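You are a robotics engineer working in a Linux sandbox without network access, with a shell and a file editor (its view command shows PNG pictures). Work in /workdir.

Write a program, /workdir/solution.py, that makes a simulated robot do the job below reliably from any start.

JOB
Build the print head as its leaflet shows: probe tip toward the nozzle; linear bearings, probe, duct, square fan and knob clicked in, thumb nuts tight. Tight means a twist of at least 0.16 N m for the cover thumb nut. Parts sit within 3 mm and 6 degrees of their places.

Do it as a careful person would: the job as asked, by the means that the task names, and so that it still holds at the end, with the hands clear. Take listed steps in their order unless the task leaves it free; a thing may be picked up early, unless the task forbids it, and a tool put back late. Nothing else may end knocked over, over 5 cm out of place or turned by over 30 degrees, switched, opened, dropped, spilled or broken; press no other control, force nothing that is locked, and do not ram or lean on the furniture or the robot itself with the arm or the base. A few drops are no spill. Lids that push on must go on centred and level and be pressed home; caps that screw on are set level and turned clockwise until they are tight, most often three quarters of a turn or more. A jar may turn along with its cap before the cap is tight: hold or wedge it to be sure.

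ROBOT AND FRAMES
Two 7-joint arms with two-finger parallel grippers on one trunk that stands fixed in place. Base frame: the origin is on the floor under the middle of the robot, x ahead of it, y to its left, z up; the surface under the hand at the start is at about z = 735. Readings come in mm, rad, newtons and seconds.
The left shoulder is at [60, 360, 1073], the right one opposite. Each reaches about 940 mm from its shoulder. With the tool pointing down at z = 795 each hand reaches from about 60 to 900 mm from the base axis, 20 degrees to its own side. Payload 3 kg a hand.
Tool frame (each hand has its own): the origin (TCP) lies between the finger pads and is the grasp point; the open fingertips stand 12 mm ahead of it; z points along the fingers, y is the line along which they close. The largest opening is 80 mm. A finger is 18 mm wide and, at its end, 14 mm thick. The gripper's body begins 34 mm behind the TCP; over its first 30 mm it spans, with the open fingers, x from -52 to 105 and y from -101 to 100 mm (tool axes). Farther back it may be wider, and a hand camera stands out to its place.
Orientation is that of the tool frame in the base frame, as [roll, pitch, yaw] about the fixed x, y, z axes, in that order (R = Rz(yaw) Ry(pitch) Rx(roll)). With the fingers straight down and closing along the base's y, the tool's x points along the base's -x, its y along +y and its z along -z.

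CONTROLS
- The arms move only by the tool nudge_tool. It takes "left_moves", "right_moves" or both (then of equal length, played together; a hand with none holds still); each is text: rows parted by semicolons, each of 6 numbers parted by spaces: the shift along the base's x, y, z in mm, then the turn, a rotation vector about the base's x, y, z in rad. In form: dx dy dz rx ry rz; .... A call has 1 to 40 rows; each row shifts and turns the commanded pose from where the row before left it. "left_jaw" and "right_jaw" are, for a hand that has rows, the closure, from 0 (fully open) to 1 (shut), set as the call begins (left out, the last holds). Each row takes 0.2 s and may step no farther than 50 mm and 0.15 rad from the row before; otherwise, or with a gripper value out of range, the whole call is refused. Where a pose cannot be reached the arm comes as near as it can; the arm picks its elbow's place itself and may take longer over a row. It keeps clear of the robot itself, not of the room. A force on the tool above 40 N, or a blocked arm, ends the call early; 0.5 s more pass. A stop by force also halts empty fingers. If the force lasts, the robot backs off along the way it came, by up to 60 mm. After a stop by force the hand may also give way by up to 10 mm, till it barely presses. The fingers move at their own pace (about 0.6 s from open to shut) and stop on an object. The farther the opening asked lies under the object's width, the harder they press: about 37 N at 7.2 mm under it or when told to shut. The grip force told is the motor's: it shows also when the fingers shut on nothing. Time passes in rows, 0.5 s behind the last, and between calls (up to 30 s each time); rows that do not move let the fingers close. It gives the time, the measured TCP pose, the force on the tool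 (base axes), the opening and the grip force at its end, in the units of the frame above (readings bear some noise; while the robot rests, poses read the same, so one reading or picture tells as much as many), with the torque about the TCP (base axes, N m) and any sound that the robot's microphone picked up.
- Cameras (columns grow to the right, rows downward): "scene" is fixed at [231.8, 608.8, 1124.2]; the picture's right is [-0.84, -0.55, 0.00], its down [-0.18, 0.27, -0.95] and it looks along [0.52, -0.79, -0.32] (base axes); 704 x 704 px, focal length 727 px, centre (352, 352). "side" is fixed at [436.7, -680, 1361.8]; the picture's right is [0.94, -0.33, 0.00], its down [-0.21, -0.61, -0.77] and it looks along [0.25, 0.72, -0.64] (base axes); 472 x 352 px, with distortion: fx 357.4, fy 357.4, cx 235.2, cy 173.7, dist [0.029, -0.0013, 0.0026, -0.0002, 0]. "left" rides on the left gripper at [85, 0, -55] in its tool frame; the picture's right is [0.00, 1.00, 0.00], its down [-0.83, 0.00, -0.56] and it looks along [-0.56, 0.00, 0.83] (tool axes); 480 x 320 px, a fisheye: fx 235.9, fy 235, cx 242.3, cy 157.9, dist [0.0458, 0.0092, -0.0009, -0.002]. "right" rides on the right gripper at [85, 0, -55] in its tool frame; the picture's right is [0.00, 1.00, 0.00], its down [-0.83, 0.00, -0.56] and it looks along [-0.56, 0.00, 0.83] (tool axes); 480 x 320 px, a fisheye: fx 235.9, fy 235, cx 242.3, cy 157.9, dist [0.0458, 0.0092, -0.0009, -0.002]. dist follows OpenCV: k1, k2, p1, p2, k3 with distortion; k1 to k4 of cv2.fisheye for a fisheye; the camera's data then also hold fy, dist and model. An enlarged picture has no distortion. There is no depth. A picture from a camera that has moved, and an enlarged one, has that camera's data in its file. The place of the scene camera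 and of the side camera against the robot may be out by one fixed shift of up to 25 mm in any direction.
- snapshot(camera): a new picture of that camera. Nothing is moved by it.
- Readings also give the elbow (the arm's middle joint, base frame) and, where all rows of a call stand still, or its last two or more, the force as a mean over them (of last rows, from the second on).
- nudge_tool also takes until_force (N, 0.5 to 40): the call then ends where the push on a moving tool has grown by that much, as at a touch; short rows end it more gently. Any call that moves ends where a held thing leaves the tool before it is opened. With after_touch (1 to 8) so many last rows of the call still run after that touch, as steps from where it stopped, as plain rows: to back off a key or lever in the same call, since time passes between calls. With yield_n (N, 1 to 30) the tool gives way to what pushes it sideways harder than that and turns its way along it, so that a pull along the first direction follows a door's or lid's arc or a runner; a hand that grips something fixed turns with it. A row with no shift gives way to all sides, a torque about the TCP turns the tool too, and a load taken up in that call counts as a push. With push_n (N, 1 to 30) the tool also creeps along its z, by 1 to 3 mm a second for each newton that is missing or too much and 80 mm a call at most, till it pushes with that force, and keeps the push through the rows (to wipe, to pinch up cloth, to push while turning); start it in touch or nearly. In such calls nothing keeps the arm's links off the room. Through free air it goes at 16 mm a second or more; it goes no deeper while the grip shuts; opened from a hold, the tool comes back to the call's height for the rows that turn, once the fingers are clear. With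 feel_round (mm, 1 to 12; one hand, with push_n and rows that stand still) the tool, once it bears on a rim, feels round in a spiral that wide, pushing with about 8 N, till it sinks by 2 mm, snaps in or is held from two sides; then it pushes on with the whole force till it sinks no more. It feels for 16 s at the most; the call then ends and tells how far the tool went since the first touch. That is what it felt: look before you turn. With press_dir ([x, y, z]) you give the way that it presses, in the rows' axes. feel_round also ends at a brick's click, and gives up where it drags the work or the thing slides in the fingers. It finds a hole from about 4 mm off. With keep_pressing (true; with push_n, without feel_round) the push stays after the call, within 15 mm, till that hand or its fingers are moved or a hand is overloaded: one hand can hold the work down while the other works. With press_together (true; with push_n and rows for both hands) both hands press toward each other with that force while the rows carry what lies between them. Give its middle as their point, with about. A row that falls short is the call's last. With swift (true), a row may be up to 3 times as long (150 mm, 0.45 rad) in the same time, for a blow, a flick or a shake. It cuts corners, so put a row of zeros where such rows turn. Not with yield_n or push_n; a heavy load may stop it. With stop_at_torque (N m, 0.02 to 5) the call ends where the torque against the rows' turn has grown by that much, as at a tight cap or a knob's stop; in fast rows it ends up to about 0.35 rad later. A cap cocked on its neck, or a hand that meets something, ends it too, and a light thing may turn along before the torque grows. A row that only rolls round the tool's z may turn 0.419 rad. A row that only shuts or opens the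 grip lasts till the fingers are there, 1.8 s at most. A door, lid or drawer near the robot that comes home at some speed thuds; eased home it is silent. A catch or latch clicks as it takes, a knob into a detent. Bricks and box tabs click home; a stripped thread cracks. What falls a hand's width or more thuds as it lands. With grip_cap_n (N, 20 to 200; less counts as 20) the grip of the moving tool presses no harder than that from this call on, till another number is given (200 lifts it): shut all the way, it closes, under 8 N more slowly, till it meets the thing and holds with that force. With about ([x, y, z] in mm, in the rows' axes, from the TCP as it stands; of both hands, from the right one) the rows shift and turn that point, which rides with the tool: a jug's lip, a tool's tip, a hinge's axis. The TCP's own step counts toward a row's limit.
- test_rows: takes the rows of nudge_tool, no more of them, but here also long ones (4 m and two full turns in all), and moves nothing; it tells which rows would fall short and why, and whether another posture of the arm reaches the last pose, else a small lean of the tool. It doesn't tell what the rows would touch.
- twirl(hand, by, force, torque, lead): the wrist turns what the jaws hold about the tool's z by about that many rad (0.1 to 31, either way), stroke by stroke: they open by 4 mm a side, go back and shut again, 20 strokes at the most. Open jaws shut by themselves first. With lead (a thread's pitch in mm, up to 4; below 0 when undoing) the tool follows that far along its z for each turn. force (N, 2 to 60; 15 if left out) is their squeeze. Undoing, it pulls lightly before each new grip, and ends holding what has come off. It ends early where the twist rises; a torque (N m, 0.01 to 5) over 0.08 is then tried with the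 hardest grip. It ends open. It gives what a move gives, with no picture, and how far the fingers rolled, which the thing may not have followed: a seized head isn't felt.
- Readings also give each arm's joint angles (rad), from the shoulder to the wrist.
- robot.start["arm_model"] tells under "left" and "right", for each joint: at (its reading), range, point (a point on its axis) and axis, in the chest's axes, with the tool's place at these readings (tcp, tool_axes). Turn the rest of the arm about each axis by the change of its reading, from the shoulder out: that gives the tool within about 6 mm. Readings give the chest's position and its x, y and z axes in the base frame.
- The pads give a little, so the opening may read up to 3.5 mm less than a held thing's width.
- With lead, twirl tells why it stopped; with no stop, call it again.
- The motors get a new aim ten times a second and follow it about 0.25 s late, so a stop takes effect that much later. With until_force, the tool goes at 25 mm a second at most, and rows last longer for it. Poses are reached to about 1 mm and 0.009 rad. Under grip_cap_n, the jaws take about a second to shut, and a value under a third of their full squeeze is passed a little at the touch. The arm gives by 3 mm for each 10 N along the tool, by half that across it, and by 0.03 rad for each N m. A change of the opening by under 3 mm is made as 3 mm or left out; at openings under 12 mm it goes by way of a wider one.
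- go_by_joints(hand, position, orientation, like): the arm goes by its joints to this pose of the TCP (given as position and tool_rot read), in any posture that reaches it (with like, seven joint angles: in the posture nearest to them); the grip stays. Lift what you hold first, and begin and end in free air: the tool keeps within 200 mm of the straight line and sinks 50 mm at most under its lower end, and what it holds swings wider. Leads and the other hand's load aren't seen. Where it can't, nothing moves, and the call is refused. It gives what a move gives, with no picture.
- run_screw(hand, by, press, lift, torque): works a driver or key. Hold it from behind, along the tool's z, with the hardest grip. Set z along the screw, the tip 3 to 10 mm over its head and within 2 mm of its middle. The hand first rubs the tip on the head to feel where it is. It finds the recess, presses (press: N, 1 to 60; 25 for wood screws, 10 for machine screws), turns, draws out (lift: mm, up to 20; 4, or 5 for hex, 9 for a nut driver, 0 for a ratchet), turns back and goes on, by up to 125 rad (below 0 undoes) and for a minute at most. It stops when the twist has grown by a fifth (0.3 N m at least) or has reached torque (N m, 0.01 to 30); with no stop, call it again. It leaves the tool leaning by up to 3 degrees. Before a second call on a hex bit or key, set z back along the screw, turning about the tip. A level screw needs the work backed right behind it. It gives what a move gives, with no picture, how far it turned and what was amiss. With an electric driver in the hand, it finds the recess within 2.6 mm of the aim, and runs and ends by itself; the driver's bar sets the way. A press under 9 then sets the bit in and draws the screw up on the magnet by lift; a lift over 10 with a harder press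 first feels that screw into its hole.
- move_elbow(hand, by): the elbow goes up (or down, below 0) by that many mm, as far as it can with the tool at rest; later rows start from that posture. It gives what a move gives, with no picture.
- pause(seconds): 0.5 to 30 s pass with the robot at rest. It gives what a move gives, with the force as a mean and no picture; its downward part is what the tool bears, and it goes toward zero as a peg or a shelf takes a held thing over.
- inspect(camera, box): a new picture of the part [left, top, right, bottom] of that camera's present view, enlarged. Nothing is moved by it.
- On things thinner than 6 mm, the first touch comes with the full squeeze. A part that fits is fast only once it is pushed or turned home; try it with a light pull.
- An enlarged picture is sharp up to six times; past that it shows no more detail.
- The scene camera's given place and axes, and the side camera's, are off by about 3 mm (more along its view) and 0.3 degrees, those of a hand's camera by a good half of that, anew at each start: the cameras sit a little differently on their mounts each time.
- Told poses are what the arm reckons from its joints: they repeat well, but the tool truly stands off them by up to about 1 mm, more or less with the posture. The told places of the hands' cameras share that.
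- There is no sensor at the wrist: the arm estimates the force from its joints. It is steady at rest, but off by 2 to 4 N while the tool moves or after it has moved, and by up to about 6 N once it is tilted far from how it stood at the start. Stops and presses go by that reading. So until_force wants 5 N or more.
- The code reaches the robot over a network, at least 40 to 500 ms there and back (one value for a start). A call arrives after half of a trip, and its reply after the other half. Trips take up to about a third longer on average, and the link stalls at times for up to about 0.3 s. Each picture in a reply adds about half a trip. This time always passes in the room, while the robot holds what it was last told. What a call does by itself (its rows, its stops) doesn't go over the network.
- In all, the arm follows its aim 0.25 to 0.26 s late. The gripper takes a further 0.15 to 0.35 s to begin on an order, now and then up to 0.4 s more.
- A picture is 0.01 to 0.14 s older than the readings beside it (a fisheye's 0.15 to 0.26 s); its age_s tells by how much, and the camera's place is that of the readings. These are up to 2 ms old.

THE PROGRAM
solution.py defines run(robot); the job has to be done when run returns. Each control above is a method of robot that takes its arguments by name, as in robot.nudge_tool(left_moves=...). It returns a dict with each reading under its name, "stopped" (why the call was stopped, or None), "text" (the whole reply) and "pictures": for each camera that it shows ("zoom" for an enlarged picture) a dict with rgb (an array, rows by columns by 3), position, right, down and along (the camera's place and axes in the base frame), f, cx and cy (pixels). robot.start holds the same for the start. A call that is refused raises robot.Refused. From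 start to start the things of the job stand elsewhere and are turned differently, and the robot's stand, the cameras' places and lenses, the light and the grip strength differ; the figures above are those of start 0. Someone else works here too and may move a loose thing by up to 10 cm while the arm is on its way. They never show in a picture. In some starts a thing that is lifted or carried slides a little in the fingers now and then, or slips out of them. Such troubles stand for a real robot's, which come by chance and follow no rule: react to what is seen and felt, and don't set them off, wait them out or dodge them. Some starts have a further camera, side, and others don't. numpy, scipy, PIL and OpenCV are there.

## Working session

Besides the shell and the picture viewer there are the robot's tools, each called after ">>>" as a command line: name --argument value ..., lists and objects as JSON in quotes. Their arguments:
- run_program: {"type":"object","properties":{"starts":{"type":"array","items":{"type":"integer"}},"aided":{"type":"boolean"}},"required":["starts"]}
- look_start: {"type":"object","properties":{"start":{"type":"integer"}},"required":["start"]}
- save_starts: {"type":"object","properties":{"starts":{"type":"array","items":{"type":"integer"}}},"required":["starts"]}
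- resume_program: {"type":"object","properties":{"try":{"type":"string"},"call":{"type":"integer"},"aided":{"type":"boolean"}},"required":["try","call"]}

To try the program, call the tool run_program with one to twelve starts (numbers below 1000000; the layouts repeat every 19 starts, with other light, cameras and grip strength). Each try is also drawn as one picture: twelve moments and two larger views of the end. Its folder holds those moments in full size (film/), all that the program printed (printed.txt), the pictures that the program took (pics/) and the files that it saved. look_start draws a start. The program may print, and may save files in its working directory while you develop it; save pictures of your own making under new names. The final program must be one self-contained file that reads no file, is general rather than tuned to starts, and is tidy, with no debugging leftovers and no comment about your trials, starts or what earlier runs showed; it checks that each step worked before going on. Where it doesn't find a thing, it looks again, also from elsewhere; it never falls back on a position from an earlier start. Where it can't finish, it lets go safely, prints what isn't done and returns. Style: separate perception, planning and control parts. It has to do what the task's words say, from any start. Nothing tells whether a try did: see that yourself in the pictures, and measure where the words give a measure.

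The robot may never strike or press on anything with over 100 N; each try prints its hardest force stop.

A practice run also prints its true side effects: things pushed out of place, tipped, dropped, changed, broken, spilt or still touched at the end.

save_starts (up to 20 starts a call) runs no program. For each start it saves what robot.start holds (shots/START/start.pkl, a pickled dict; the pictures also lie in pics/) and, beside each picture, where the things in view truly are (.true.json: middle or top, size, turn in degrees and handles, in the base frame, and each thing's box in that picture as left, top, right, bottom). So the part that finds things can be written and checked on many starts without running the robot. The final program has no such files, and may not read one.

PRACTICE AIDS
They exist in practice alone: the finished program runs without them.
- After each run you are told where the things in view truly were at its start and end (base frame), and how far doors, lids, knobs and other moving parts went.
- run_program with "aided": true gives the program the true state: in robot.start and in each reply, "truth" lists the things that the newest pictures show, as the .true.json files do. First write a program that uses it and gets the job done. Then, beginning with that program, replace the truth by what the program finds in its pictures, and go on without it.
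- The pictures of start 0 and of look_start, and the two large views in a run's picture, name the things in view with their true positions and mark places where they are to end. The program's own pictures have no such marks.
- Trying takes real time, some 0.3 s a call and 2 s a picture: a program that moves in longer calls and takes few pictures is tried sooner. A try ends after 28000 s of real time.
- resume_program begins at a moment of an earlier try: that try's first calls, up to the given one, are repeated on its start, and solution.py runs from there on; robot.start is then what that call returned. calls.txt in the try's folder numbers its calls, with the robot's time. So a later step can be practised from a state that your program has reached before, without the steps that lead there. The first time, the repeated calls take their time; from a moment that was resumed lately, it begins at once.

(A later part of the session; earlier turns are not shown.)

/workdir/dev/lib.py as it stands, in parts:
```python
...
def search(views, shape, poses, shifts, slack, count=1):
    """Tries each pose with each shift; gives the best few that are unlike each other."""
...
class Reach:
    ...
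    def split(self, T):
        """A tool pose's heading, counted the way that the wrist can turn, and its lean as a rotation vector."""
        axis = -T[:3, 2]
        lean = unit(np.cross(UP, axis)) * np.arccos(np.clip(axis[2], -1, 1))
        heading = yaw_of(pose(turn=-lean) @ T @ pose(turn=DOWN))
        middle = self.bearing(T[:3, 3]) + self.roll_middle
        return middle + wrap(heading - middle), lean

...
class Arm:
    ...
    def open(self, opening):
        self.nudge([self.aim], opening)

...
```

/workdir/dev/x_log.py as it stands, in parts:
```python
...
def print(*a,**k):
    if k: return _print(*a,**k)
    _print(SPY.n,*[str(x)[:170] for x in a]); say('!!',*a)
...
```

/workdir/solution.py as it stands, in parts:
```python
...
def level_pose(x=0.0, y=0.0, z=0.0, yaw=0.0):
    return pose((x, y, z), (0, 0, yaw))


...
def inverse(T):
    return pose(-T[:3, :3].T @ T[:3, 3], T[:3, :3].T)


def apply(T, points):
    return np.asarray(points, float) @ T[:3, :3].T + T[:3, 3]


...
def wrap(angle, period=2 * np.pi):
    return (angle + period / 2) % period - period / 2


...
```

>>> run_program --starts '[101,102,103,104,105,106,107,108,109,110,111,112]' --aided false

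```text
start 101: the program ran to its end; ended at 1180 s after 650 calls; force stops 0; side effects: none; picture: runs/037_start101/film.png
truly, at the start (base frame, mm): head carriage middle [596.0, -30.0, 767.0], turned 108.0 degrees; extruder motor middle [401.0, 284.0, 763.0], turned 152.0 degrees; extruder body middle [502.0, 293.0, 744.0], turned 96.0 degrees; drive gear middle [387.0, 139.0, 742.0], turned -90.0 degrees; idler wheel middle [434.0, 79.0, 740.0], turned 5.0 degrees; extruder cover middle [632.0, 158.0, 738.0], turned -28.0 degrees; hot end middle [752.0, -239.0, 743.0], turned 37.0 degrees; round blower middle [383.0, -22.0, 742.0], turned -102.0 degrees; cover thumb nut middle [589.0, 297.0, 741.0], turned 49.0 degrees; cover thumb nut middle [455.0, 192.0, 741.0], turned -27.0 degrees; feed knob middle [359.0, 63.0, 740.0], turned 175.0 degrees; square fan middle [500.0, -246.0, 740.0], turned -70.0 degrees; air duct middle [460.0, -72.0, 746.0], turned -89.0 degrees; bed probe middle [675.0, -294.0, 741.0], turned -29.0 degrees; linear bearing middle [536.0, 85.0, 742.0], turned 81.0 degrees; linear bearing middle [456.0, 130.0, 742.0], turned 24.0 degrees
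truly, at the end (base frame, mm): head carriage middle [607.0, -35.0, 767.0], turned 97.0 degrees; extruder motor middle [587.0, -46.0, 769.0], turned -83.0 degrees; extruder body middle [587.0, -45.0, 774.0], turned 97.0 degrees; drive gear middle [587.0, -46.0, 774.0], turned -3.0 degrees; idler wheel middle [589.0, -62.0, 776.0], turned -18.0 degrees; extruder cover middle [587.0, -46.0, 786.0], turned -83.0 degrees; hot end middle [642.0, -47.0, 773.0], turned 97.0 degrees; round blower middle [634.0, 3.0, 748.0], turned 97.0 degrees; cover thumb nut middle [581.0, -4.0, 796.0], turned 56.0 degrees; cover thumb nut middle [592.0, -87.0, 796.0], turned 138.0 degrees; feed knob middle [587.0, -46.0, 796.0], turned -148.0 degrees; square fan middle [629.0, -49.0, 787.0], turned -83.0 degrees; air duct middle [671.0, -14.0, 753.0], turned 97.0 degrees; bed probe middle [649.0, -81.0, 755.0], turned 97.0 degrees; linear bearing middle [542.0, -21.0, 748.0], turned -83.0 degrees; linear bearing middle [550.0, -81.0, 748.0], turned -82.0 degrees
Trying again: the duct is not where it was seen
Trying again: the hot end lay too cramped to be held properly
The print head is built.

start 102: the program ran to its end; ended at 1209 s after 714 calls; force stops 0; side effects: none; picture: runs/037_start102/film.png
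truly, at the start (base frame, mm): head carriage middle [480.0, -29.0, 767.0], turned 5.0 degrees; extruder motor middle [641.0, 36.0, 763.0], turned 63.0 degrees; extruder body middle [700.0, 138.0, 744.0], turned -121.0 degrees; drive gear middle [654.0, -24.0, 742.0], turned -126.0 degrees; idler wheel middle [596.0, -259.0, 740.0], turned -28.0 degrees; extruder cover middle [423.0, 143.0, 738.0], turned -48.0 degrees; hot end middle [447.0, -417.0, 743.0], turned 6.0 degrees; round blower middle [441.0, -291.0, 742.0], turned -79.0 degrees; cover thumb nut middle [601.0, -53.0, 741.0], turned 171.0 degrees; cover thumb nut middle [346.0, 105.0, 741.0], turned -29.0 degrees; feed knob middle [476.0, -142.0, 740.0], turned -179.0 degrees; square fan middle [514.0, -217.0, 740.0], turned -54.0 degrees; air duct middle [334.0, -147.0, 746.0], turned -111.0 degrees; bed probe middle [304.0, -56.0, 741.0], turned 1.0 degrees; linear bearing middle [283.0, -345.0, 742.0], turned 88.0 degrees; linear bearing middle [432.0, -361.0, 742.0], turned 177.0 degrees
truly, at the end (base frame, mm): head carriage middle [485.0, -37.0, 767.0], turned 0.0 degrees; extruder motor middle [477.0, -14.0, 769.0], turned 0.0 degrees; extruder body middle [477.0, -14.0, 774.0], turned 0.0 degrees; drive gear middle [477.0, -14.0, 774.0], turned 24.0 degrees; idler wheel middle [460.0, -14.0, 776.0], turned -36.0 degrees; extruder cover middle [477.0, -15.0, 786.0], turned 180.0 degrees; hot end middle [469.0, -70.0, 773.0], turned -1.0 degrees; round blower middle [520.0, -69.0, 748.0], turned 0.0 degrees; cover thumb nut middle [519.0, -15.0, 796.0], turned 61.0 degrees; cover thumb nut middle [435.0, -15.0, 796.0], turned 132.0 degrees; feed knob middle [477.0, -14.0, 796.0], turned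 151.0 degrees; square fan middle [469.0, -57.0, 787.0], turned 0.0 degrees; air duct middle [498.0, -103.0, 753.0], turned 0.0 degrees; bed probe middle [434.0, -73.0, 755.0], turned -1.0 degrees; linear bearing middle [508.0, 26.0, 748.0], turned 180.0 degrees; linear bearing middle [448.0, 26.0, 748.0], turned 180.0 degrees
Trying again: the right hand stopped in row 31 (right hand): the held thing left the tool; the commanded pose is now the measured one
Trying again: the bearing is not where it was seen
Trying again: the right hand stopped in row 5 (right hand): the held thing left the tool; the commanded pose is now the measured one
The print head is built.

start 103: the program ran to its end; ended at 1386 s after 788 calls; force stops 1, the hardest at 40 N; side effects: none; picture: runs/037_start103/film.png
truly, at the start (base frame, mm): head carriage middle [492.0, 32.0, 767.0], turned 6.0 degrees; extruder motor middle [667.0, 165.0, 763.0], turned -27.0 degrees; extruder body middle [530.0, 231.0, 744.0], turned -141.0 degrees; drive gear middle [377.0, 263.0, 742.0], turned 9.0 degrees; idler wheel middle [411.0, 171.0, 740.0], turned 147.0 degrees; extruder cover middle [332.0, -5.0, 738.0], turned -38.0 degrees; hot end middle [575.0, -181.0, 743.0], turned -165.0 degrees; round blower middle [550.0, -296.0, 742.0], turned 45.0 degrees; cover thumb nut middle [448.0, 268.0, 741.0], turned 119.0 degrees; cover thumb nut middle [382.0, -79.0, 741.0], turned 166.0 degrees; feed knob middle [298.0, -215.0, 740.0], turned -56.0 degrees; square fan middle [389.0, -324.0, 740.0], turned -143.0 degrees; air duct middle [476.0, -186.0, 746.0], turned -88.0 degrees; bed probe middle [285.0, -154.0, 741.0], turned 125.0 degrees; linear bearing middle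 [676.0, -121.0, 742.0], turned 143.0 degrees; linear bearing middle [474.0, -346.0, 742.0], turned 147.0 degrees
truly, at the end (base frame, mm): head carriage middle [487.0, 46.0, 767.0], turned -19.0 degrees; extruder motor middle [487.0, 70.0, 769.0], turned -109.0 degrees; extruder body middle [486.0, 70.0, 774.0], turned -19.0 degrees; drive gear middle [487.0, 70.0, 774.0], turned -14.0 degrees; idler wheel middle [470.0, 75.0, 776.0], turned 75.0 degrees; extruder cover middle [487.0, 70.0, 786.0], turned 161.0 degrees; hot end middle [462.0, 20.0, 773.0], turned -19.0 degrees; round blower middle [510.0, 6.0, 748.0], turned -19.0 degrees; cover thumb nut middle [526.0, 56.0, 796.0], turned 47.0 degrees; cover thumb nut middle [447.0, 83.0, 796.0], turned 78.0 degrees; feed knob middle [487.0, 70.0, 796.0], turned 171.0 degrees; square fan middle [466.0, 32.0, 787.0], turned 161.0 degrees; air duct middle [478.0, -20.0, 753.0], turned -18.0 degrees; bed probe middle [427.0, 28.0, 755.0], turned -19.0 degrees; linear bearing middle [471.0, 118.0, 748.0], turned -18.0 degrees; linear bearing middle [528.0, 99.0, 748.0], turned 161.0 degrees
Trying again: the probe slid in the fingers
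Trying again: the probe is not where it was seen
Trying again: the bearing lay too cramped to be held properly
Trying again: the right hand stopped in row 3 (right hand): the held thing left the tool; the commanded pose is now the measured one
Trying again: the right hand stopped in row 2 (right hand): the held thing left the tool; the commanded pose is now the measured one
Trying again: the right hand stopped in row 16 (right hand): the held thing left the tool; the commanded pose is now the measured one
The print head is built.

start 104: the program ran to its end; ended at 956 s after 613 calls; force stops 0; side effects: none; picture: runs/037_start104/film.png
truly, at the start (base frame, mm): head carriage middle [530.0, -11.0, 767.0], turned -66.0 degrees; extruder motor middle [644.0, -148.0, 763.0], turned -85.0 degrees; extruder body middle [603.0, 153.0, 744.0], turned 6.0 degrees; drive gear middle [477.0, 113.0, 742.0], turned -135.0 degrees; idler wheel middle [483.0, 165.0, 740.0], turned -141.0 degrees; extruder cover middle [398.0, 189.0, 738.0], turned -121.0 degrees; hot end middle [496.0, -177.0, 743.0], turned 18.0 degrees; round blower middle [526.0, -320.0, 742.0], turned 64.0 degrees; cover thumb nut middle [380.0, 74.0, 741.0], turned -1.0 degrees; cover thumb nut middle [460.0, -339.0, 741.0], turned -127.0 degrees; feed knob middle [327.0, 145.0, 740.0], turned -30.0 degrees; square fan middle [585.0, -222.0, 740.0], turned 178.0 degrees; air duct middle [431.0, -178.0, 746.0], turned -101.0 degrees; bed probe middle [497.0, -256.0, 741.0], turned 70.0 degrees; linear bearing middle [298.0, -92.0, 742.0], turned 50.0 degrees; linear bearing middle [392.0, -395.0, 742.0], turned -106.0 degrees
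truly, at the end (base frame, mm): head carriage middle [536.0, -9.0, 767.0], turned -68.0 degrees; extruder motor middle [553.0, 7.0, 769.0], turned 22.0 degrees; extruder body middle [553.0, 7.0, 774.0], turned -68.0 degrees; drive gear middle [553.0, 7.0, 774.0], turned -102.0 degrees; idler wheel middle [547.0, 23.0, 776.0], turned -39.0 degrees; extruder cover middle [553.0, 7.0, 786.0], turned -68.0 degrees; hot end middle [499.0, -7.0, 773.0], turned -68.0 degrees; round blower middle [520.0, -53.0, 748.0], turned -68.0 degrees; cover thumb nut middle [537.0, 46.0, 796.0], turned 68.0 degrees; cover thumb nut middle [569.0, -32.0, 796.0], turned -147.0 degrees; feed knob middle [553.0, 7.0, 796.0], turned 11.0 degrees; square fan middle [511.0, -2.0, 787.0], turned 112.0 degrees; air duct middle [480.0, -46.0, 753.0], turned -67.0 degrees; bed probe middle [483.0, 24.0, 755.0], turned -68.0 degrees; linear bearing middle [580.0, 50.0, 748.0], turned -68.0 degrees; linear bearing middle [603.0, -5.0, 748.0], turned -68.0 degrees
Trying again: the knob is not where it was seen
The print head is built.

start 105: the program ran to its end; ended at 1026 s after 664 calls; force stops 1, the hardest at 40 N; side effects: none; picture: runs/037_start105/film.png
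truly, at the start (base frame, mm): head carriage middle [521.0, -99.0, 767.0], turned -93.0 degrees; extruder motor middle [593.0, -244.0, 763.0], turned -173.0 degrees; extruder body middle [415.0, 64.0, 744.0], turned -20.0 degrees; drive gear middle [387.0, -77.0, 742.0], turned -4.0 degrees; idler wheel middle [674.0, -8.0, 740.0], turned 165.0 degrees; extruder cover middle [600.0, 56.0, 738.0], turned -165.0 degrees; hot end middle [489.0, -355.0, 743.0], turned -166.0 degrees; round blower middle [415.0, -419.0, 742.0], turned -69.0 degrees; cover thumb nut middle [451.0, 162.0, 741.0], turned 138.0 degrees; cover thumb nut middle [378.0, 139.0, 741.0], turned 141.0 degrees; feed knob middle [665.0, -123.0, 740.0], turned 81.0 degrees; square fan middle [675.0, -297.0, 740.0], turned 151.0 degrees; air duct middle [470.0, -238.0, 746.0], turned -82.0 degrees; bed probe middle [356.0, -197.0, 741.0], turned -54.0 degrees; linear bearing middle [355.0, -110.0, 742.0], turned -97.0 degrees; linear bearing middle [554.0, -434.0, 742.0], turned -16.0 degrees
truly, at the end (base frame, mm): head carriage middle [536.0, -97.0, 767.0], turned -110.0 degrees; extruder motor middle [560.0, -96.0, 769.0], turned 160.0 degrees; extruder body middle [559.0, -96.0, 774.0], turned -110.0 degrees; drive gear middle [560.0, -96.0, 774.0], turned 56.0 degrees; idler wheel middle [565.0, -80.0, 776.0], turned 176.0 degrees; extruder cover middle [559.0, -96.0, 786.0], turned 71.0 degrees; hot end middle [510.0, -71.0, 773.0], turned -109.0 degrees; round blower middle [495.0, -119.0, 748.0], turned -109.0 degrees; cover thumb nut middle [573.0, -57.0, 796.0], turned 5.0 degrees; cover thumb nut middle [545.0, -136.0, 796.0], turned -88.0 degrees; feed knob middle [560.0, -96.0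, 796.0], turned -39.0 degrees; square fan middle [522.0, -75.0, 787.0], turned 160.0 degrees; air duct middle [469.0, -87.0, 753.0], turned -108.0 degrees; bed probe middle [519.0, -37.0, 755.0], turned -110.0 degrees; linear bearing middle [588.0, -138.0, 748.0], turned -110.0 degrees; linear bearing middle [608.0, -82.0, 748.0], turned 70.0 degrees
Trying again: the bearing slid in the fingers
The print head is built.

start 106: the program ran to its end; ended at 1281 s after 724 calls; force stops 0; side effects: none; picture: runs/037_start106/film.png
truly, at the start (base frame, mm): head carriage middle [605.0, 84.0, 767.0], turned -1.0 degrees; extruder motor middle [451.0, 348.0, 763.0], turned -152.0 degrees; extruder body middle [558.0, 268.0, 744.0], turned -100.0 degrees; drive gear middle [376.0, 311.0, 742.0], turned -165.0 degrees; idler wheel middle [653.0, 258.0, 740.0], turned -170.0 degrees; extruder cover middle [460.0, 268.0, 738.0], turned 172.0 degrees; hot end middle [511.0, -93.0, 743.0], turned 179.0 degrees; round blower middle [370.0, 110.0, 742.0], turned -166.0 degrees; cover thumb nut middle [444.0, 117.0, 741.0], turned 26.0 degrees; cover thumb nut middle [361.0, 195.0, 741.0], turned 147.0 degrees; feed knob middle [418.0, 205.0, 740.0], turned 37.0 degrees; square fan middle [443.0, -197.0, 740.0], turned 5.0 degrees; air duct middle [494.0, 4.0, 746.0], turned -97.0 degrees; bed probe middle [434.0, 47.0, 741.0], turned 31.0 degrees; linear bearing middle [339.0, 265.0, 742.0], turned -164.0 degrees; linear bearing middle [369.0, 11.0, 742.0], turned -121.0 degrees
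truly, at the end (base frame, mm): head carriage middle [601.0, 70.0, 767.0], turned -23.0 degrees; extruder motor middle [602.0, 94.0, 769.0], turned -113.0 degrees; extruder body middle [602.0, 94.0, 774.0], turned -23.0 degrees; drive gear middle [602.0, 94.0, 774.0], turned 169.0 degrees; idler wheel middle [586.0, 100.0, 776.0], turned 76.0 degrees; extruder cover middle [602.0, 93.0, 786.0], turned -23.0 degrees; hot end middle [573.0, 46.0, 773.0], turned -23.0 degrees; round blower middle [620.0, 28.0, 748.0], turned -23.0 degrees; cover thumb nut middle [563.0, 110.0, 796.0], turned -68.0 degrees; cover thumb nut middle [640.0, 77.0, 796.0], turned -126.0 degrees; feed knob middle [602.0, 94.0, 796.0], turned -42.0 degrees; square fan middle [578.0, 58.0, 787.0], turned -23.0 degrees; air duct middle [587.0, 5.0, 753.0], turned -24.0 degrees; bed probe middle [540.0, 57.0, 755.0], turned -23.0 degrees; linear bearing middle [590.0, 143.0, 748.0], turned -23.0 degrees; linear bearing middle [646.0, 120.0, 748.0], turned 157.0 degrees
Trying again: the left hand stopped in row 18 (left hand): the held thing left the tool; the commanded pose is now the measured one
Trying again: the left hand stopped in row 1 (left hand): the held thing left the tool; the commanded pose is now the measured one
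Trying again: the left hand stopped in row 5 (left hand): the held thing left the tool; the commanded pose is now the measured one
Trying again: the left hand stopped in row 1 (left hand): the held thing left the tool; the commanded pose is now the measured one
The print head is built.

start 107: the program ran to its end; ended at 1142 s after 614 calls; force stops 0; side effects: none; picture: runs/037_start107/film.png
truly, at the start (base frame, mm): head carriage middle [600.0, 11.0, 767.0], turned -91.0 degrees; extruder motor middle [736.0, 175.0, 763.0], turned 72.0 degrees; extruder body middle [617.0, 229.0, 744.0], turned 42.0 degrees; drive gear middle [481.0, 196.0, 742.0], turned 107.0 degrees; idler wheel middle [406.0, 39.0, 740.0], turned -50.0 degrees; extruder cover middle [453.0, 267.0, 738.0], turned 139.0 degrees; hot end middle [593.0, -157.0, 743.0], turned 134.0 degrees; round blower middle [571.0, -255.0, 742.0], turned 144.0 degrees; cover thumb nut middle [488.0, 48.0, 741.0], turned -114.0 degrees; cover thumb nut middle [468.0, 136.0, 741.0], turned 12.0 degrees; feed knob middle [561.0, 113.0, 740.0], turned 35.0 degrees; square fan middle [741.0, -46.0, 740.0], turned 173.0 degrees; air duct middle [531.0, -143.0, 746.0], turned -126.0 degrees; bed probe middle [435.0, -283.0, 741.0], turned 0.0 degrees; linear bearing middle [667.0, -160.0, 742.0], turned -144.0 degrees; linear bearing middle [652.0, -279.0, 742.0], turned -4.0 degrees
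truly, at the end (base frame, mm): head carriage middle [596.0, 26.0, 767.0], turned -118.0 degrees; extruder motor middle [620.0, 22.0, 769.0], turned 152.0 degrees; extruder body middle [619.0, 23.0, 774.0], turned -118.0 degrees; drive gear middle [620.0, 22.0, 774.0], turned 90.0 degrees; idler wheel middle [627.0, 38.0, 776.0], turned 2.0 degrees; extruder cover middle [619.0, 23.0, 786.0], turned -118.0 degrees; hot end middle [574.0, 55.0, 773.0], turned -117.0 degrees; round blower middle [552.0, 9.0, 748.0], turned -118.0 degrees; cover thumb nut middle [639.0, 60.0, 796.0], turned 125.0 degrees; cover thumb nut middle [600.0, -15.0, 796.0], turned -15.0 degrees; feed knob middle [620.0, 22.0, 796.0], turned -21.0 degrees; square fan middle [586.0, 49.0, 787.0], turned -28.0 degrees; air duct middle [532.0, 45.0, 753.0], turned -118.0 degrees; bed probe middle [588.0, 88.0, 755.0], turned -117.0 degrees; linear bearing middle [670.0, 30.0, 748.0], turned -118.0 degrees; linear bearing middle [642.0, -23.0, 748.0], turned 62.0 degrees
Trying again: the knob is not where it was seen
The print head is built.

start 108: the program ran to its end; ended at 1147 s after 662 calls; force stops 0; side effects: none; picture: runs/037_start108/film.png
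truly, at the start (base frame, mm): head carriage middle [779.0, -14.0, 767.0], turned -126.0 degrees; extruder motor middle [657.0, 244.0, 763.0], turned -165.0 degrees; extruder body middle [822.0, 228.0, 744.0], turned 171.0 degrees; drive gear middle [599.0, 287.0, 742.0], turned 95.0 degrees; idler wheel middle [557.0, 295.0, 740.0], turned -87.0 degrees; extruder cover middle [541.0, 167.0, 738.0], turned -170.0 degrees; hot end middle [711.0, 143.0, 743.0], turned 165.0 degrees; round blower middle [675.0, -234.0, 742.0], turned -24.0 degrees; cover thumb nut middle [619.0, 111.0, 741.0], turned -48.0 degrees; cover thumb nut middle [559.0, 72.0, 741.0], turned -149.0 degrees; feed knob middle [485.0, 97.0, 740.0], turned -116.0 degrees; square fan middle [633.0, -51.0, 740.0], turned -117.0 degrees; air duct middle [632.0, -156.0, 746.0], turned -68.0 degrees; bed probe middle [648.0, -332.0, 741.0], turned -137.0 degrees; linear bearing middle [560.0, -79.0, 742.0], turned -100.0 degrees; linear bearing middle [693.0, -297.0, 742.0], turned 77.0 degrees
truly, at the end (base frame, mm): head carriage middle [697.0, 13.0, 767.0], turned -157.0 degrees; extruder motor middle [713.0, -3.0, 769.0], turned -67.0 degrees; extruder body middle [712.0, -3.0, 774.0], turned -157.0 degrees; drive gear middle [713.0, -3.0, 774.0], turned -161.0 degrees; idler wheel middle [728.0, 3.0, 776.0], turned -134.0 degrees; extruder cover middle [712.0, -4.0, 786.0], turned 23.0 degrees; hot end middle [699.0, 50.0, 773.0], turned -157.0 degrees; round blower middle [652.0, 29.0, 748.0], turned -157.0 degrees; cover thumb nut middle [751.0, 12.0, 796.0], turned -17.0 degrees; cover thumb nut middle [674.0, -20.0, 796.0], turned 169.0 degrees; feed knob middle [713.0, -3.0, 796.0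], turned -153.0 degrees; square fan middle [704.0, 38.0, 787.0], turned -67.0 degrees; air duct middle [659.0, 69.0, 753.0], turned -156.0 degrees; bed probe middle [730.0, 66.0, 755.0], turned -157.0 degrees; linear bearing middle [701.0, -53.0, 748.0], turned 23.0 degrees; linear bearing middle [756.0, -30.0, 748.0], turned 23.0 degrees
The print head is built.

start 109: the program ran to its end; ended at 1037 s after 644 calls; force stops 0; side effects: none; picture: runs/037_start109/film.png
truly, at the start (base frame, mm): head carriage middle [553.0, -1.0, 767.0], turned 85.0 degrees; extruder motor middle [515.0, 275.0, 763.0], turned -41.0 degrees; extruder body middle [621.0, 179.0, 744.0], turned 11.0 degrees; drive gear middle [347.0, 142.0, 742.0], turned 32.0 degrees; idler wheel middle [480.0, 155.0, 740.0], turned 11.0 degrees; extruder cover middle [376.0, 248.0, 738.0], turned 119.0 degrees; hot end middle [641.0, -149.0, 743.0], turned -20.0 degrees; round blower middle [563.0, -296.0, 742.0], turned 146.0 degrees; cover thumb nut middle [532.0, 123.0, 741.0], turned -81.0 degrees; cover thumb nut middle [435.0, -141.0, 741.0], turned -179.0 degrees; feed knob middle [494.0, -128.0, 740.0], turned -161.0 degrees; square fan middle [414.0, 98.0, 740.0], turned -163.0 degrees; air duct middle [424.0, -28.0, 746.0], turned -126.0 degrees; bed probe middle [683.0, -270.0, 741.0], turned -43.0 degrees; linear bearing middle [402.0, 26.0, 742.0], turned -70.0 degrees; linear bearing middle [498.0, -172.0, 742.0], turned 16.0 degrees
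truly, at the end (base frame, mm): head carriage middle [566.0, -5.0, 767.0], turned 72.0 degrees; extruder motor middle [543.0, -6.0, 769.0], turned -18.0 degrees; extruder body middle [543.0, -6.0, 774.0], turned 73.0 degrees; drive gear middle [543.0, -6.0, 774.0], turned 113.0 degrees; idler wheel middle [538.0, -22.0, 776.0], turned 44.0 degrees; extruder cover middle [543.0, -6.0, 786.0], turned 73.0 degrees; hot end middle [592.0, -30.0, 773.0], turned 73.0 degrees; round blower middle [606.0, 19.0, 748.0], turned 72.0 degrees; cover thumb nut middle [555.0, 34.0, 796.0], turned -129.0 degrees; cover thumb nut middle [530.0, -46.0, 796.0], turned -150.0 degrees; feed knob middle [543.0, -6.0, 796.0], turned -149.0 degrees; square fan middle [580.0, -26.0, 787.0], turned -108.0 degrees; air duct middle [633.0, -12.0, 753.0], turned 72.0 degrees; bed probe middle [585.0, -64.0, 755.0], turned -108.0 degrees; linear bearing middle [495.0, -22.0, 748.0], turned 73.0 degrees; linear bearing middle [513.0, 35.0, 748.0], turned 73.0 degrees
Trying again: the probe is not where it was seen
The print head is built.

start 110: the program ran to its end; ended at 963 s after 686 calls; force stops 0; side effects: none; picture: runs/037_start110/film.png
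truly, at the start (base frame, mm): head carriage middle [521.0, 14.0, 767.0], turned -87.0 degrees; extruder motor middle [466.0, 241.0, 763.0], turned -61.0 degrees; extruder body middle [564.0, 188.0, 744.0], turned 170.0 degrees; drive gear middle [372.0, 5.0, 742.0], turned 87.0 degrees; idler wheel middle [405.0, 116.0, 740.0], turned -88.0 degrees; extruder cover middle [369.0, 228.0, 738.0], turned 8.0 degrees; hot end middle [548.0, -202.0, 743.0], turned -22.0 degrees; round blower middle [575.0, -316.0, 742.0], turned 136.0 degrees; cover thumb nut middle [384.0, 54.0, 741.0], turned 63.0 degrees; cover thumb nut middle [355.0, 142.0, 741.0], turned -33.0 degrees; feed knob middle [703.0, 24.0, 740.0], turned -157.0 degrees; square fan middle [614.0, -198.0, 740.0], turned -112.0 degrees; air duct middle [466.0, -162.0, 746.0], turned -89.0 degrees; bed probe middle [525.0, -100.0, 741.0], turned -127.0 degrees; linear bearing middle [523.0, 132.0, 742.0], turned 18.0 degrees; linear bearing middle [381.0, -304.0, 742.0], turned 100.0 degrees
truly, at the end (base frame, mm): head carriage middle [528.0, 18.0, 767.0], turned -93.0 degrees; extruder motor middle [551.0, 24.0, 769.0], turned 177.0 degrees; extruder body middle [550.0, 25.0, 774.0], turned -93.0 degrees; drive gear middle [551.0, 24.0, 774.0], turned -5.0 degrees; idler wheel middle [551.0, 42.0, 776.0], turned -3.0 degrees; extruder cover middle [550.0, 25.0, 786.0], turned 87.0 degrees; hot end middle [496.0, 35.0, 773.0], turned -93.0 degrees; round blower middle [495.0, -16.0, 748.0], turned -93.0 degrees; cover thumb nut middle [548.0, -18.0, 796.0], turned 108.0 degrees; cover thumb nut middle [553.0, 66.0, 796.0], turned 71.0 degrees; feed knob middle [551.0, 24.0, 796.0], turned 140.0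 degrees; square fan middle [509.0, 35.0, 787.0], turned 177.0 degrees; air duct middle [461.0, 8.0, 753.0], turned -93.0 degrees; bed probe middle [495.0, 70.0, 755.0], turned -94.0 degrees; linear bearing middle [593.0, 52.0, 748.0], turned 87.0 degrees; linear bearing middle [590.0, -8.0, 748.0], turned 87.0 degrees
The print head is built.

start 111: the program ran to its end; ended at 1074 s after 618 calls; force stops 0; side effects: none; picture: runs/037_start111/film.png
truly, at the start (base frame, mm): head carriage middle [527.0, 85.0, 767.0], turned -101.0 degrees; extruder motor middle [672.0, 74.0, 763.0], turned 18.0 degrees; extruder body middle [609.0, 274.0, 744.0], turned 59.0 degrees; drive gear middle [371.0, 233.0, 742.0], turned 88.0 degrees; idler wheel middle [385.0, 326.0, 740.0], turned 3.0 degrees; extruder cover middle [479.0, 299.0, 738.0], turned -124.0 degrees; hot end middle [619.0, -57.0, 743.0], turned -49.0 degrees; round blower middle [570.0, -247.0, 742.0], turned -70.0 degrees; cover thumb nut middle [380.0, 93.0, 741.0], turned -159.0 degrees; cover thumb nut middle [397.0, 148.0, 741.0], turned 112.0 degrees; feed knob middle [503.0, 201.0, 740.0], turned -4.0 degrees; square fan middle [630.0, -163.0, 740.0], turned -151.0 degrees; air duct middle [475.0, -95.0, 746.0], turned -119.0 degrees; bed probe middle [477.0, -225.0, 741.0], turned -173.0 degrees; linear bearing middle [522.0, -106.0, 742.0], turned 58.0 degrees; linear bearing middle [416.0, 192.0, 742.0], turned -75.0 degrees
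truly, at the end (base frame, mm): head carriage middle [519.0, 94.0, 767.0], turned -118.0 degrees; extruder motor middle [542.0, 91.0, 769.0], turned -118.0 degrees; extruder body middle [542.0, 91.0, 774.0], turned -118.0 degrees; drive gear middle [542.0, 91.0, 774.0], turned -41.0 degrees; idler wheel middle [550.0, 106.0, 776.0], turned -145.0 degrees; extruder cover middle [542.0, 90.0, 786.0], turned -118.0 degrees; hot end middle [497.0, 123.0, 773.0], turned -118.0 degrees; round blower middle [475.0, 78.0, 748.0], turned -118.0 degrees; cover thumb nut middle [562.0, 128.0, 796.0], turned 80.0 degrees; cover thumb nut middle [522.0, 53.0, 796.0], turned 24.0 degrees; feed knob middle [542.0, 91.0, 795.0], turned -12.0 degrees; square fan middle [509.0, 117.0, 787.0], turned -28.0 degrees; air duct middle [454.0, 113.0, 753.0], turned -118.0 degrees; bed probe middle [511.0, 156.0, 755.0], turned -118.0 degrees; linear bearing middle [564.0, 45.0, 748.0], turned 62.0 degrees; linear bearing middle [592.0, 98.0, 748.0], turned 62.0 degrees
The print head is built.

start 112: the program ran to its end; ended at 1275 s after 738 calls; force stops 0; side effects: none; picture: runs/037_start112/film.png
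truly, at the start (base frame, mm): head carriage middle [531.0, 10.0, 767.0], turned -106.0 degrees; extruder motor middle [395.0, -52.0, 763.0], turned -25.0 degrees; extruder body middle [614.0, 207.0, 744.0], turned -76.0 degrees; drive gear middle [604.0, 117.0, 742.0], turned 90.0 degrees; idler wheel middle [621.0, -181.0, 740.0], turned 31.0 degrees; extruder cover middle [398.0, 240.0, 738.0], turned 103.0 degrees; hot end middle [700.0, 67.0, 743.0], turned 72.0 degrees; round blower middle [539.0, -168.0, 742.0], turned -116.0 degrees; cover thumb nut middle [680.0, 8.0, 741.0], turned -173.0 degrees; cover thumb nut middle [399.0, 128.0, 741.0], turned 99.0 degrees; feed knob middle [462.0, -302.0, 740.0], turned -1.0 degrees; square fan middle [524.0, -330.0, 740.0], turned -59.0 degrees; air duct middle [464.0, -109.0, 746.0], turned -99.0 degrees; bed probe middle [338.0, -185.0, 741.0], turned -63.0 degrees; linear bearing middle [454.0, 125.0, 742.0], turned 56.0 degrees; linear bearing middle [574.0, -248.0, 742.0], turned 36.0 degrees
truly, at the end (base frame, mm): head carriage middle [540.0, 15.0, 767.0], turned -156.0 degrees; extruder motor middle [557.0, -2.0, 769.0], turned -156.0 degrees; extruder body middle [557.0, -2.0, 774.0], turned -156.0 degrees; drive gear middle [557.0, -2.0, 774.0], turned 33.0 degrees; idler wheel middle [572.0, 5.0, 776.0], turned 35.0 degrees; extruder cover middle [556.0, -2.0, 786.0], turned 24.0 degrees; hot end middle [541.0, 51.0, 773.0], turned -156.0 degrees; round blower middle [495.0, 29.0, 748.0], turned -156.0 degrees; cover thumb nut middle [595.0, 15.0, 796.0], turned 153.0 degrees; cover thumb nut middle [518.0, -19.0, 796.0], turned -90.0 degrees; feed knob middle [557.0, -2.0, 796.0], turned 47.0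 degrees; square fan middle [547.0, 39.0, 787.0], turned 114.0 degrees; air duct middle [501.0, 69.0, 753.0], turned -157.0 degrees; bed probe middle [572.0, 68.0, 755.0], turned -155.0 degrees; linear bearing middle [546.0, -52.0, 748.0], turned 24.0 degrees; linear bearing middle [600.0, -27.0, 748.0], turned 25.0 degrees
Trying again: the right hand stopped in row 1 (right hand): the held thing left the tool; the commanded pose is now the measured one
Trying again: the left hand stopped in row 6 (left hand): the held thing left the tool; the commanded pose is now the measured one
The print head is built.
```

```bash
cd /workdir; ls runs/037_start109 runs/037_start109/film; ls runs/037_start109/pics | tail -6; ls runs/037_start109/pics | wc -l; head -c 600 runs/037_start109/calls.txt
```

```text
runs/037_start109:
calls.txt
film
film.png
pics
printed.txt
solution.py

runs/037_start109/film:
00_0s.png
01_37s.png
02_80s.png
03_121s.png
04_181s.png
05_266s.png
06_331s.png
07_459s.png
08_633s.png
09_778s.png
10_909s.png
11_1037s.png
689_zoom.json
689_zoom.png
690_zoom.json
690_zoom.png
697_zoom.json
697_zoom.png
416
1 1.3 s nudge_tool
2 4.5 s nudge_tool
3 6.8 s nudge_tool
4 7.0 s inspect
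5 9.9 s nudge_tool
6 10.1 s inspect
7 13.0 s nudge_tool
8 13.2 s inspect
9 16.4 s nudge_tool
10 16.5 s inspect
11 19.8 s nudge_tool
12 20.0 s inspect
13 20.3 s inspect
14 25.5 s nudge_tool
15 30.8 s nudge_tool
16 34.8 s nudge_tool
17 35.0 s inspect
18 37.4 s nudge_tool
19 37.5 s inspect
20 41.1 s nudge_tool
21 41.3 s inspect
22 44.5 s nudge_tool
23 44.6 s inspect
24 47.9 s nudge_tool
25 48.0 s inspect
26 48.3 s inspect
27 56.6 s nudge_tool
28 56.8 s inspect
29 57.4 s snapshot
30 59.0 s nudge_tool
31 59.2 s inspect
32 62.0
```

View /workdir/runs/037_start109/film.png

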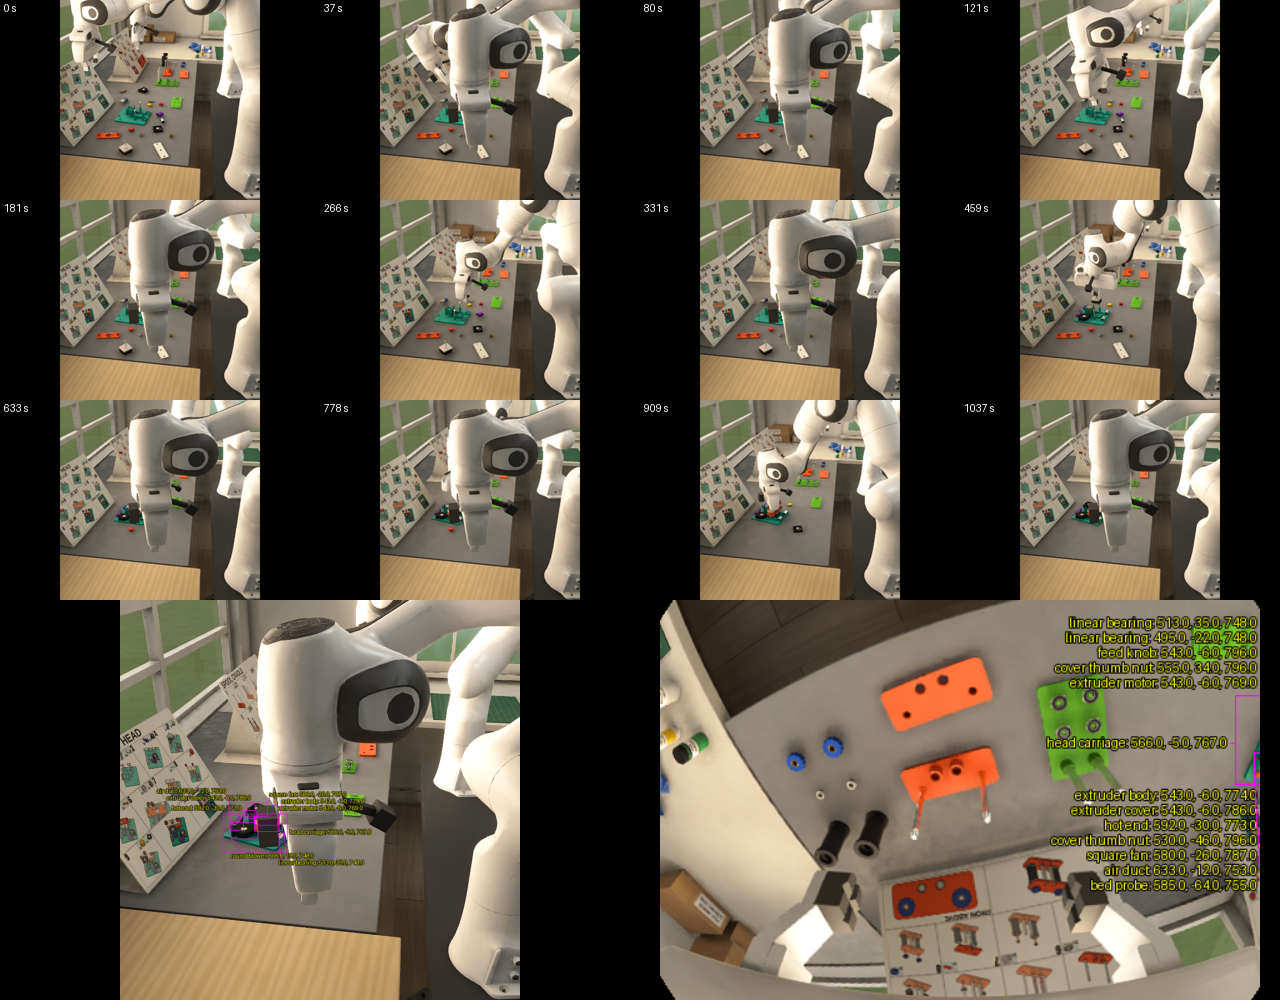

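```bash
cd /workdir; cat > dev/lastpics.py <<'EOF'
import sys,glob,re
from PIL import Image, ImageDraw
pre=sys.argv[1]; back=int(sys.argv[2]) if len(sys.argv)>2 else 1
runs=sorted(glob.glob(f'/workdir/runs/{pre}_start*'))
S=400
out=Image.new('RGB',(4*S,S*((len(runs)+3)//4)))
for k,r in enumerate(runs):
    ps=sorted(glob.glob(r+'/pics/*_zoom.png'),key=lambda p:int(re.search(r'(\d+)_zoom',p).group(1)))
    im=Image.open(ps[-back]).convert('RGB').resize((S,S),Image.LANCZOS)
    ImageDraw.Draw(im).text((4,4),r.split('_')[-1],fill=(255,255,0))
    out.paste(im,(k%4*S,k//4*S))
out.save('/workdir/pics/last_'+pre+'.png')
EOF
python3 dev/lastpics.py 037
```

```text
(no output)
```

View /workdir/pics/last_037.png

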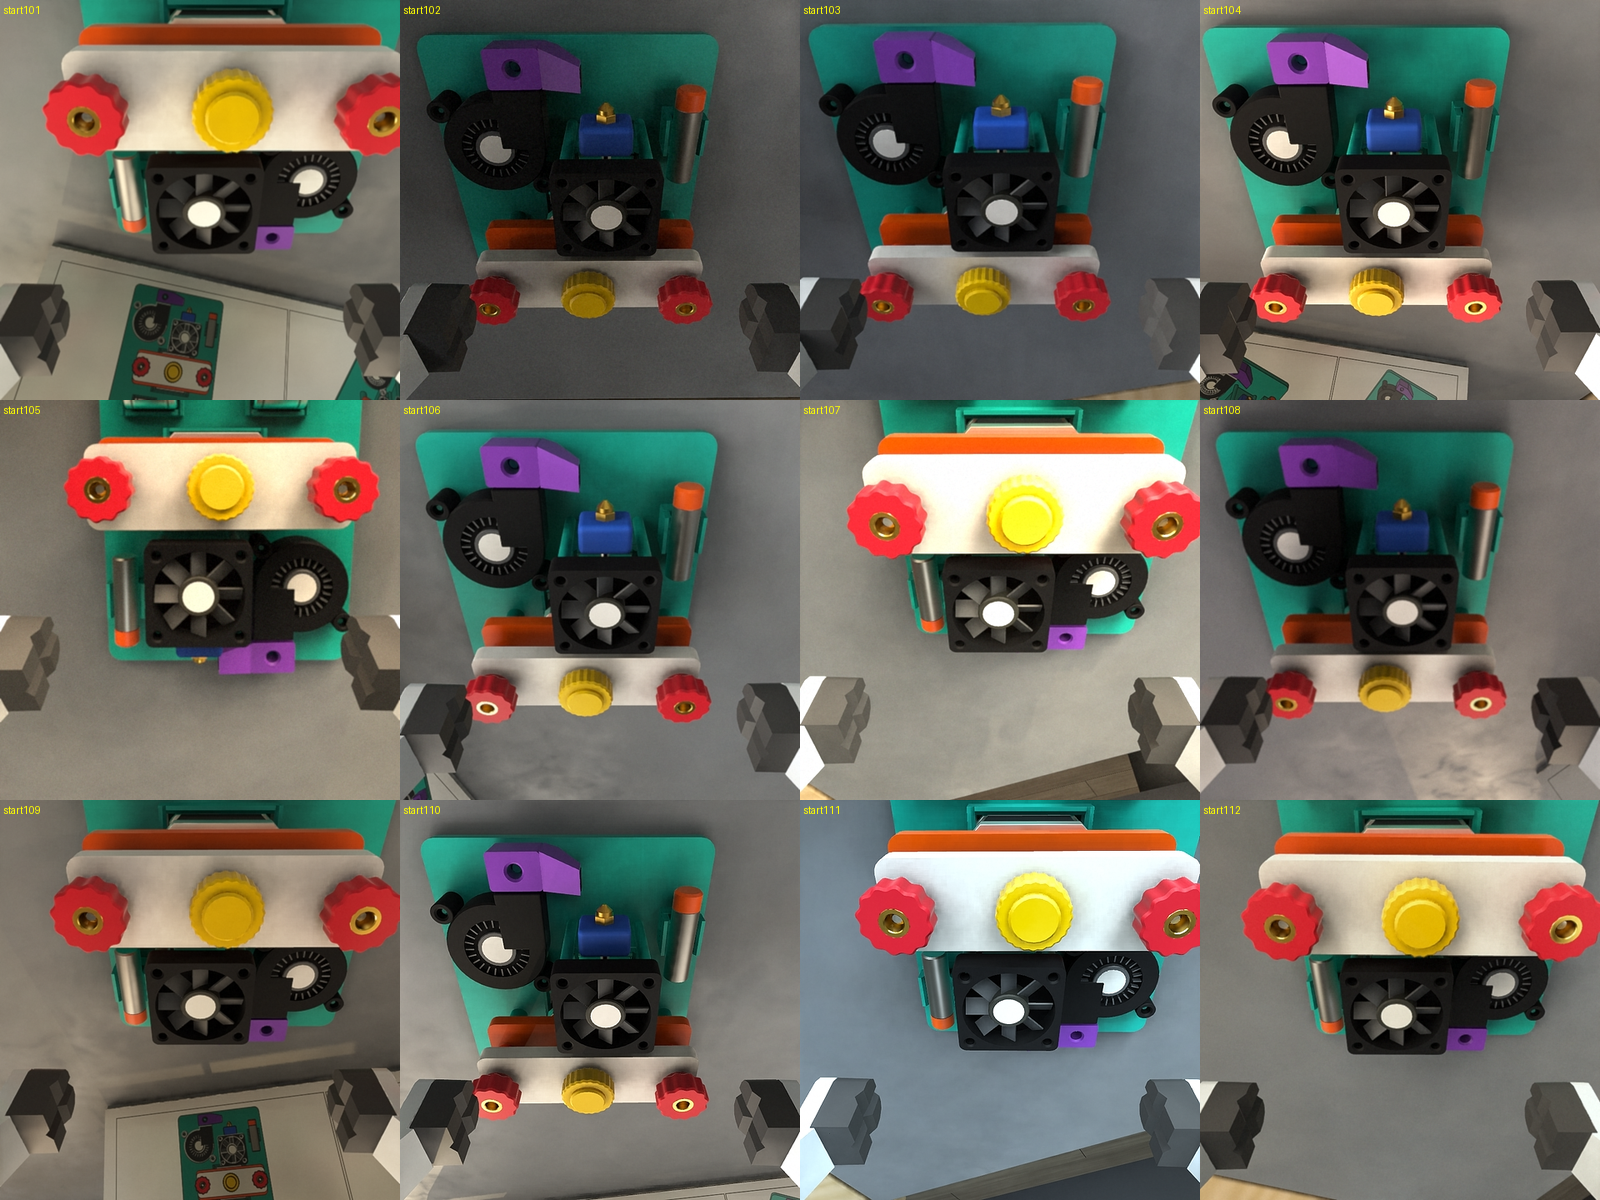

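```bash
cd /workdir; cat > dev/check037.py <<'EOF'
import numpy as np, lib
names='motor body gear idler cover hotend blower nut nut knob fan duct probe bearing bearing'.split()
D={
101:"607 -35 767 97;587 -46 769 -83;587 -45 774 97;587 -46 774 -3;589 -62 776 -18;587 -46 786 -83;642 -47 773 97;634 3 748 97;581 -4 796 56;592 -87 796 138;587 -46 796 -148;629 -49 787 -83;671 -14 753 97;649 -81 755 97;542 -21 748 -83;550 -81 748 -82",
102:"485 -37 767 0;477 -14 769 0;477 -14 774 0;477 -14 774 24;460 -14 776 -36;477 -15 786 180;469 -70 773 -1;520 -69 748 0;519 -15 796 61;435 -15 796 132;477 -14 796 151;469 -57 787 0;498 -103 753 0;434 -73 755 -1;508 26 748 180;448 26 748 180",
103:"487 46 767 -19;487 70 769 -109;486 70 774 -19;487 70 774 -14;470 75 776 75;487 70 786 161;462 20 773 -19;510 6 748 -19;526 56 796 47;447 83 796 78;487 70 796 171;466 32 787 161;478 -20 753 -18;427 28 755 -19;471 118 748 -18;528 99 748 161",
104:"536 -9 767 -68;553 7 769 22;553 7 774 -68;553 7 774 -102;547 23 776 -39;553 7 786 -68;499 -7 773 -68;520 -53 748 -68;537 46 796 68;569 -32 796 -147;553 7 796 11;511 -2 787 112;480 -46 753 -67;483 24 755 -68;580 50 748 -68;603 -5 748 -68",
105:"536 -97 767 -110;560 -96 769 160;559 -96 774 -110;560 -96 774 56;565 -80 776 176;559 -96 786 71;510 -71 773 -109;495 -119 748 -109;573 -57 796 5;545 -136 796 -88;560 -96 796 -39;522 -75 787 160;469 -87 753 -108;519 -37 755 -110;588 -138 748 -110;608 -82 748 70",
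106:"601 70 767 -23;602 94 769 -113;602 94 774 -23;602 94 774 169;586 100 776 76;602 93 786 -23;573 46 773 -23;620 28 748 -23;563 110 796 -68;640 77 796 -126;602 94 796 -42;578 58 787 -23;587 5 753 -24;540 57 755 -23;590 143 748 -23;646 120 748 157",
107:"596 26 767 -118;620 22 769 152;619 23 774 -118;620 22 774 90;627 38 776 2;619 23 786 -118;574 55 773 -117;552 9 748 -118;639 60 796 125;600 -15 796 -15;620 22 796 -21;586 49 787 -28;532 45 753 -118;588 88 755 -117;670 30 748 -118;642 -23 748 62",
108:"697 13 767 -157;713 -3 769 -67;712 -3 774 -157;713 -3 774 -161;728 3 776 -134;712 -4 786 23;699 50 773 -157;652 29 748 -157;751 12 796 -17;674 -20 796 169;713 -3 796 -153;704 38 787 -67;659 69 753 -156;730 66 755 -157;701 -53 748 23;756 -30 748 23",
109:"566 -5 767 72;543 -6 769 -18;543 -6 774 73;543 -6 774 113;538 -22 776 44;543 -6 786 73;592 -30 773 73;606 19 748 72;555 34 796 -129;530 -46 796 -150;543 -6 796 -149;580 -26 787 -108;633 -12 753 72;585 -64 755 -108;495 -22 748 73;513 35 748 73",
110:"528 18 767 -93;551 24 769 177;550 25 774 -93;551 24 774 -5;551 42 776 -3;550 25 786 87;496 35 773 -93;495 -16 748 -93;548 -18 796 108;553 66 796 71;551 24 796 140;509 35 787 177;461 8 753 -93;495 70 755 -94;593 52 748 87;590 -8 748 87",
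111:"519 94 767 -118;542 91 769 -118;542 91 774 -118;542 91 774 -41;550 106 776 -145;542 90 786 -118;497 123 773 -118;475 78 748 -118;562 128 796 80;522 53 796 24;542 91 795 -12;509 117 787 -28;454 113 753 -118;511 156 755 -118;564 45 748 62;592 98 748 62",
112:"540 15 767 -156;557 -2 769 -156;557 -2 774 -156;557 -2 774 33;572 5 776 35;556 -2 786 24;541 51 773 -156;495 29 748 -156;595 15 796 153;518 -19 796 -90;557 -2 796 47;547 39 787 114;501 69 753 -157;572 68 755 -155;546 -52 748 24;600 -27 748 25"}
K=dict(motor=lib.MOTOR,body=lib.BODY,gear=lib.GEAR,idler=lib.IDLER,cover=lib.COVER,hotend=lib.HOT_END,blower=lib.BLOWER,nut=lib.NUT,knob=lib.KNOB,fan=lib.FAN,duct=lib.DUCT,probe=lib.PROBE,bearing=lib.BEARING)
errs={}
for s,t in D.items():
    r=np.array([[float(v) for v in x.split()] for x in t.split(';')])
    C=lib.level_pose(r[0,0],r[0,1],735,np.radians(r[0,3]))
    for n,p in zip(names,r[1:]):
        k=K[n]; loc=lib.apply(lib.inverse(C),p[:3])
        e=min((loc-np.add(se.place,k.shape.middle) for se in lib.SEATS if se.kind is k),key=np.linalg.norm)
        per=180 if n=='probe' else 360/k.turns if k.turns else 0
        errs.setdefault(n,[]).append([*e,lib.wrap(p[3]-r[0,3],per) if per else 0])
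for n,e in errs.items():
    e=np.array(e); print(f'{n:8s} mean',e.mean(0).round(1),'max dist',np.linalg.norm(e[:,:3],axis=1).max().round(1),'max scatter',np.linalg.norm(e[:,:3]-e[:,:3].mean(0),axis=1).max().round(1),'max yaw',abs(e[:,3]).max())
EOF
cd dev; python3 check037.py; cd ..; cmp solution.py runs/037_start101/solution.py && echo "solution.py is the tested file"; grep -c "left the tool" runs/037_*/printed.txt; grep -l "In doubt" runs/037_*/printed.txt
```

```text
motor    mean [-0.2  0.1 -0.4  0. ] max dist 1.2 max scatter 1.2 max yaw 0.0
body     mean [-0.2 -0.2  0.3  0.1] max dist 1.5 max scatter 1.4 max yaw 1.0
gear     mean [-0.2  0.1  0.2  0. ] max dist 1.2 max scatter 1.2 max yaw 0.0
idler    mean [-0.2 -0.2 -0.4  0. ] max dist 1.1 max scatter 1.2 max yaw 0.0
cover    mean [-0.  -0.2  0.   0.2] max dist 1.1 max scatter 1.0 max yaw 1.0
hotend   mean [ 0.3 -0.   0.1  0.2] max dist 0.9 max scatter 0.7 max yaw 1.0
blower   mean [ 0.2 -0.  -0.3  0.1] max dist 1.2 max scatter 1.1 max yaw 1.0
nut      mean [-0.  -0.1  0.   0. ] max dist 0.9 max scatter 0.9 max yaw 0.0
knob     mean [-0.2  0.1 -0.2  0. ] max dist 1.2 max scatter 1.2 max yaw 0.0
fan      mean [0.1 0.  0.5 0. ] max dist 1.1 max scatter 0.9 max yaw 0.0
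duct     mean [0.3 0.1 0.6 0.2] max dist 1.2 max scatter 1.0 max yaw 2.0
probe    mean [ 0.2 -0.1  0.1  0. ] max dist 1.0 max scatter 0.7 max yaw 1.0
bearing  mean [-0.1 -0.  -0.4  0.2] max dist 1.3 max scatter 1.2 max yaw 1.0
solution.py is the tested file
runs/037_start101/printed.txt:0
runs/037_start102/printed.txt:2
runs/037_start103/printed.txt:3
runs/037_start104/printed.txt:0
runs/037_start105/printed.txt:0
runs/037_start106/printed.txt:4
runs/037_start107/printed.txt:0
runs/037_start108/printed.txt:0
runs/037_start109/printed.txt:0
runs/037_start110/printed.txt:0
runs/037_start111/printed.txt:0
runs/037_start112/printed.txt:2
```

```bash
cd /workdir; cp solution.py dev/final_037.py
```

```text
(no output)
```

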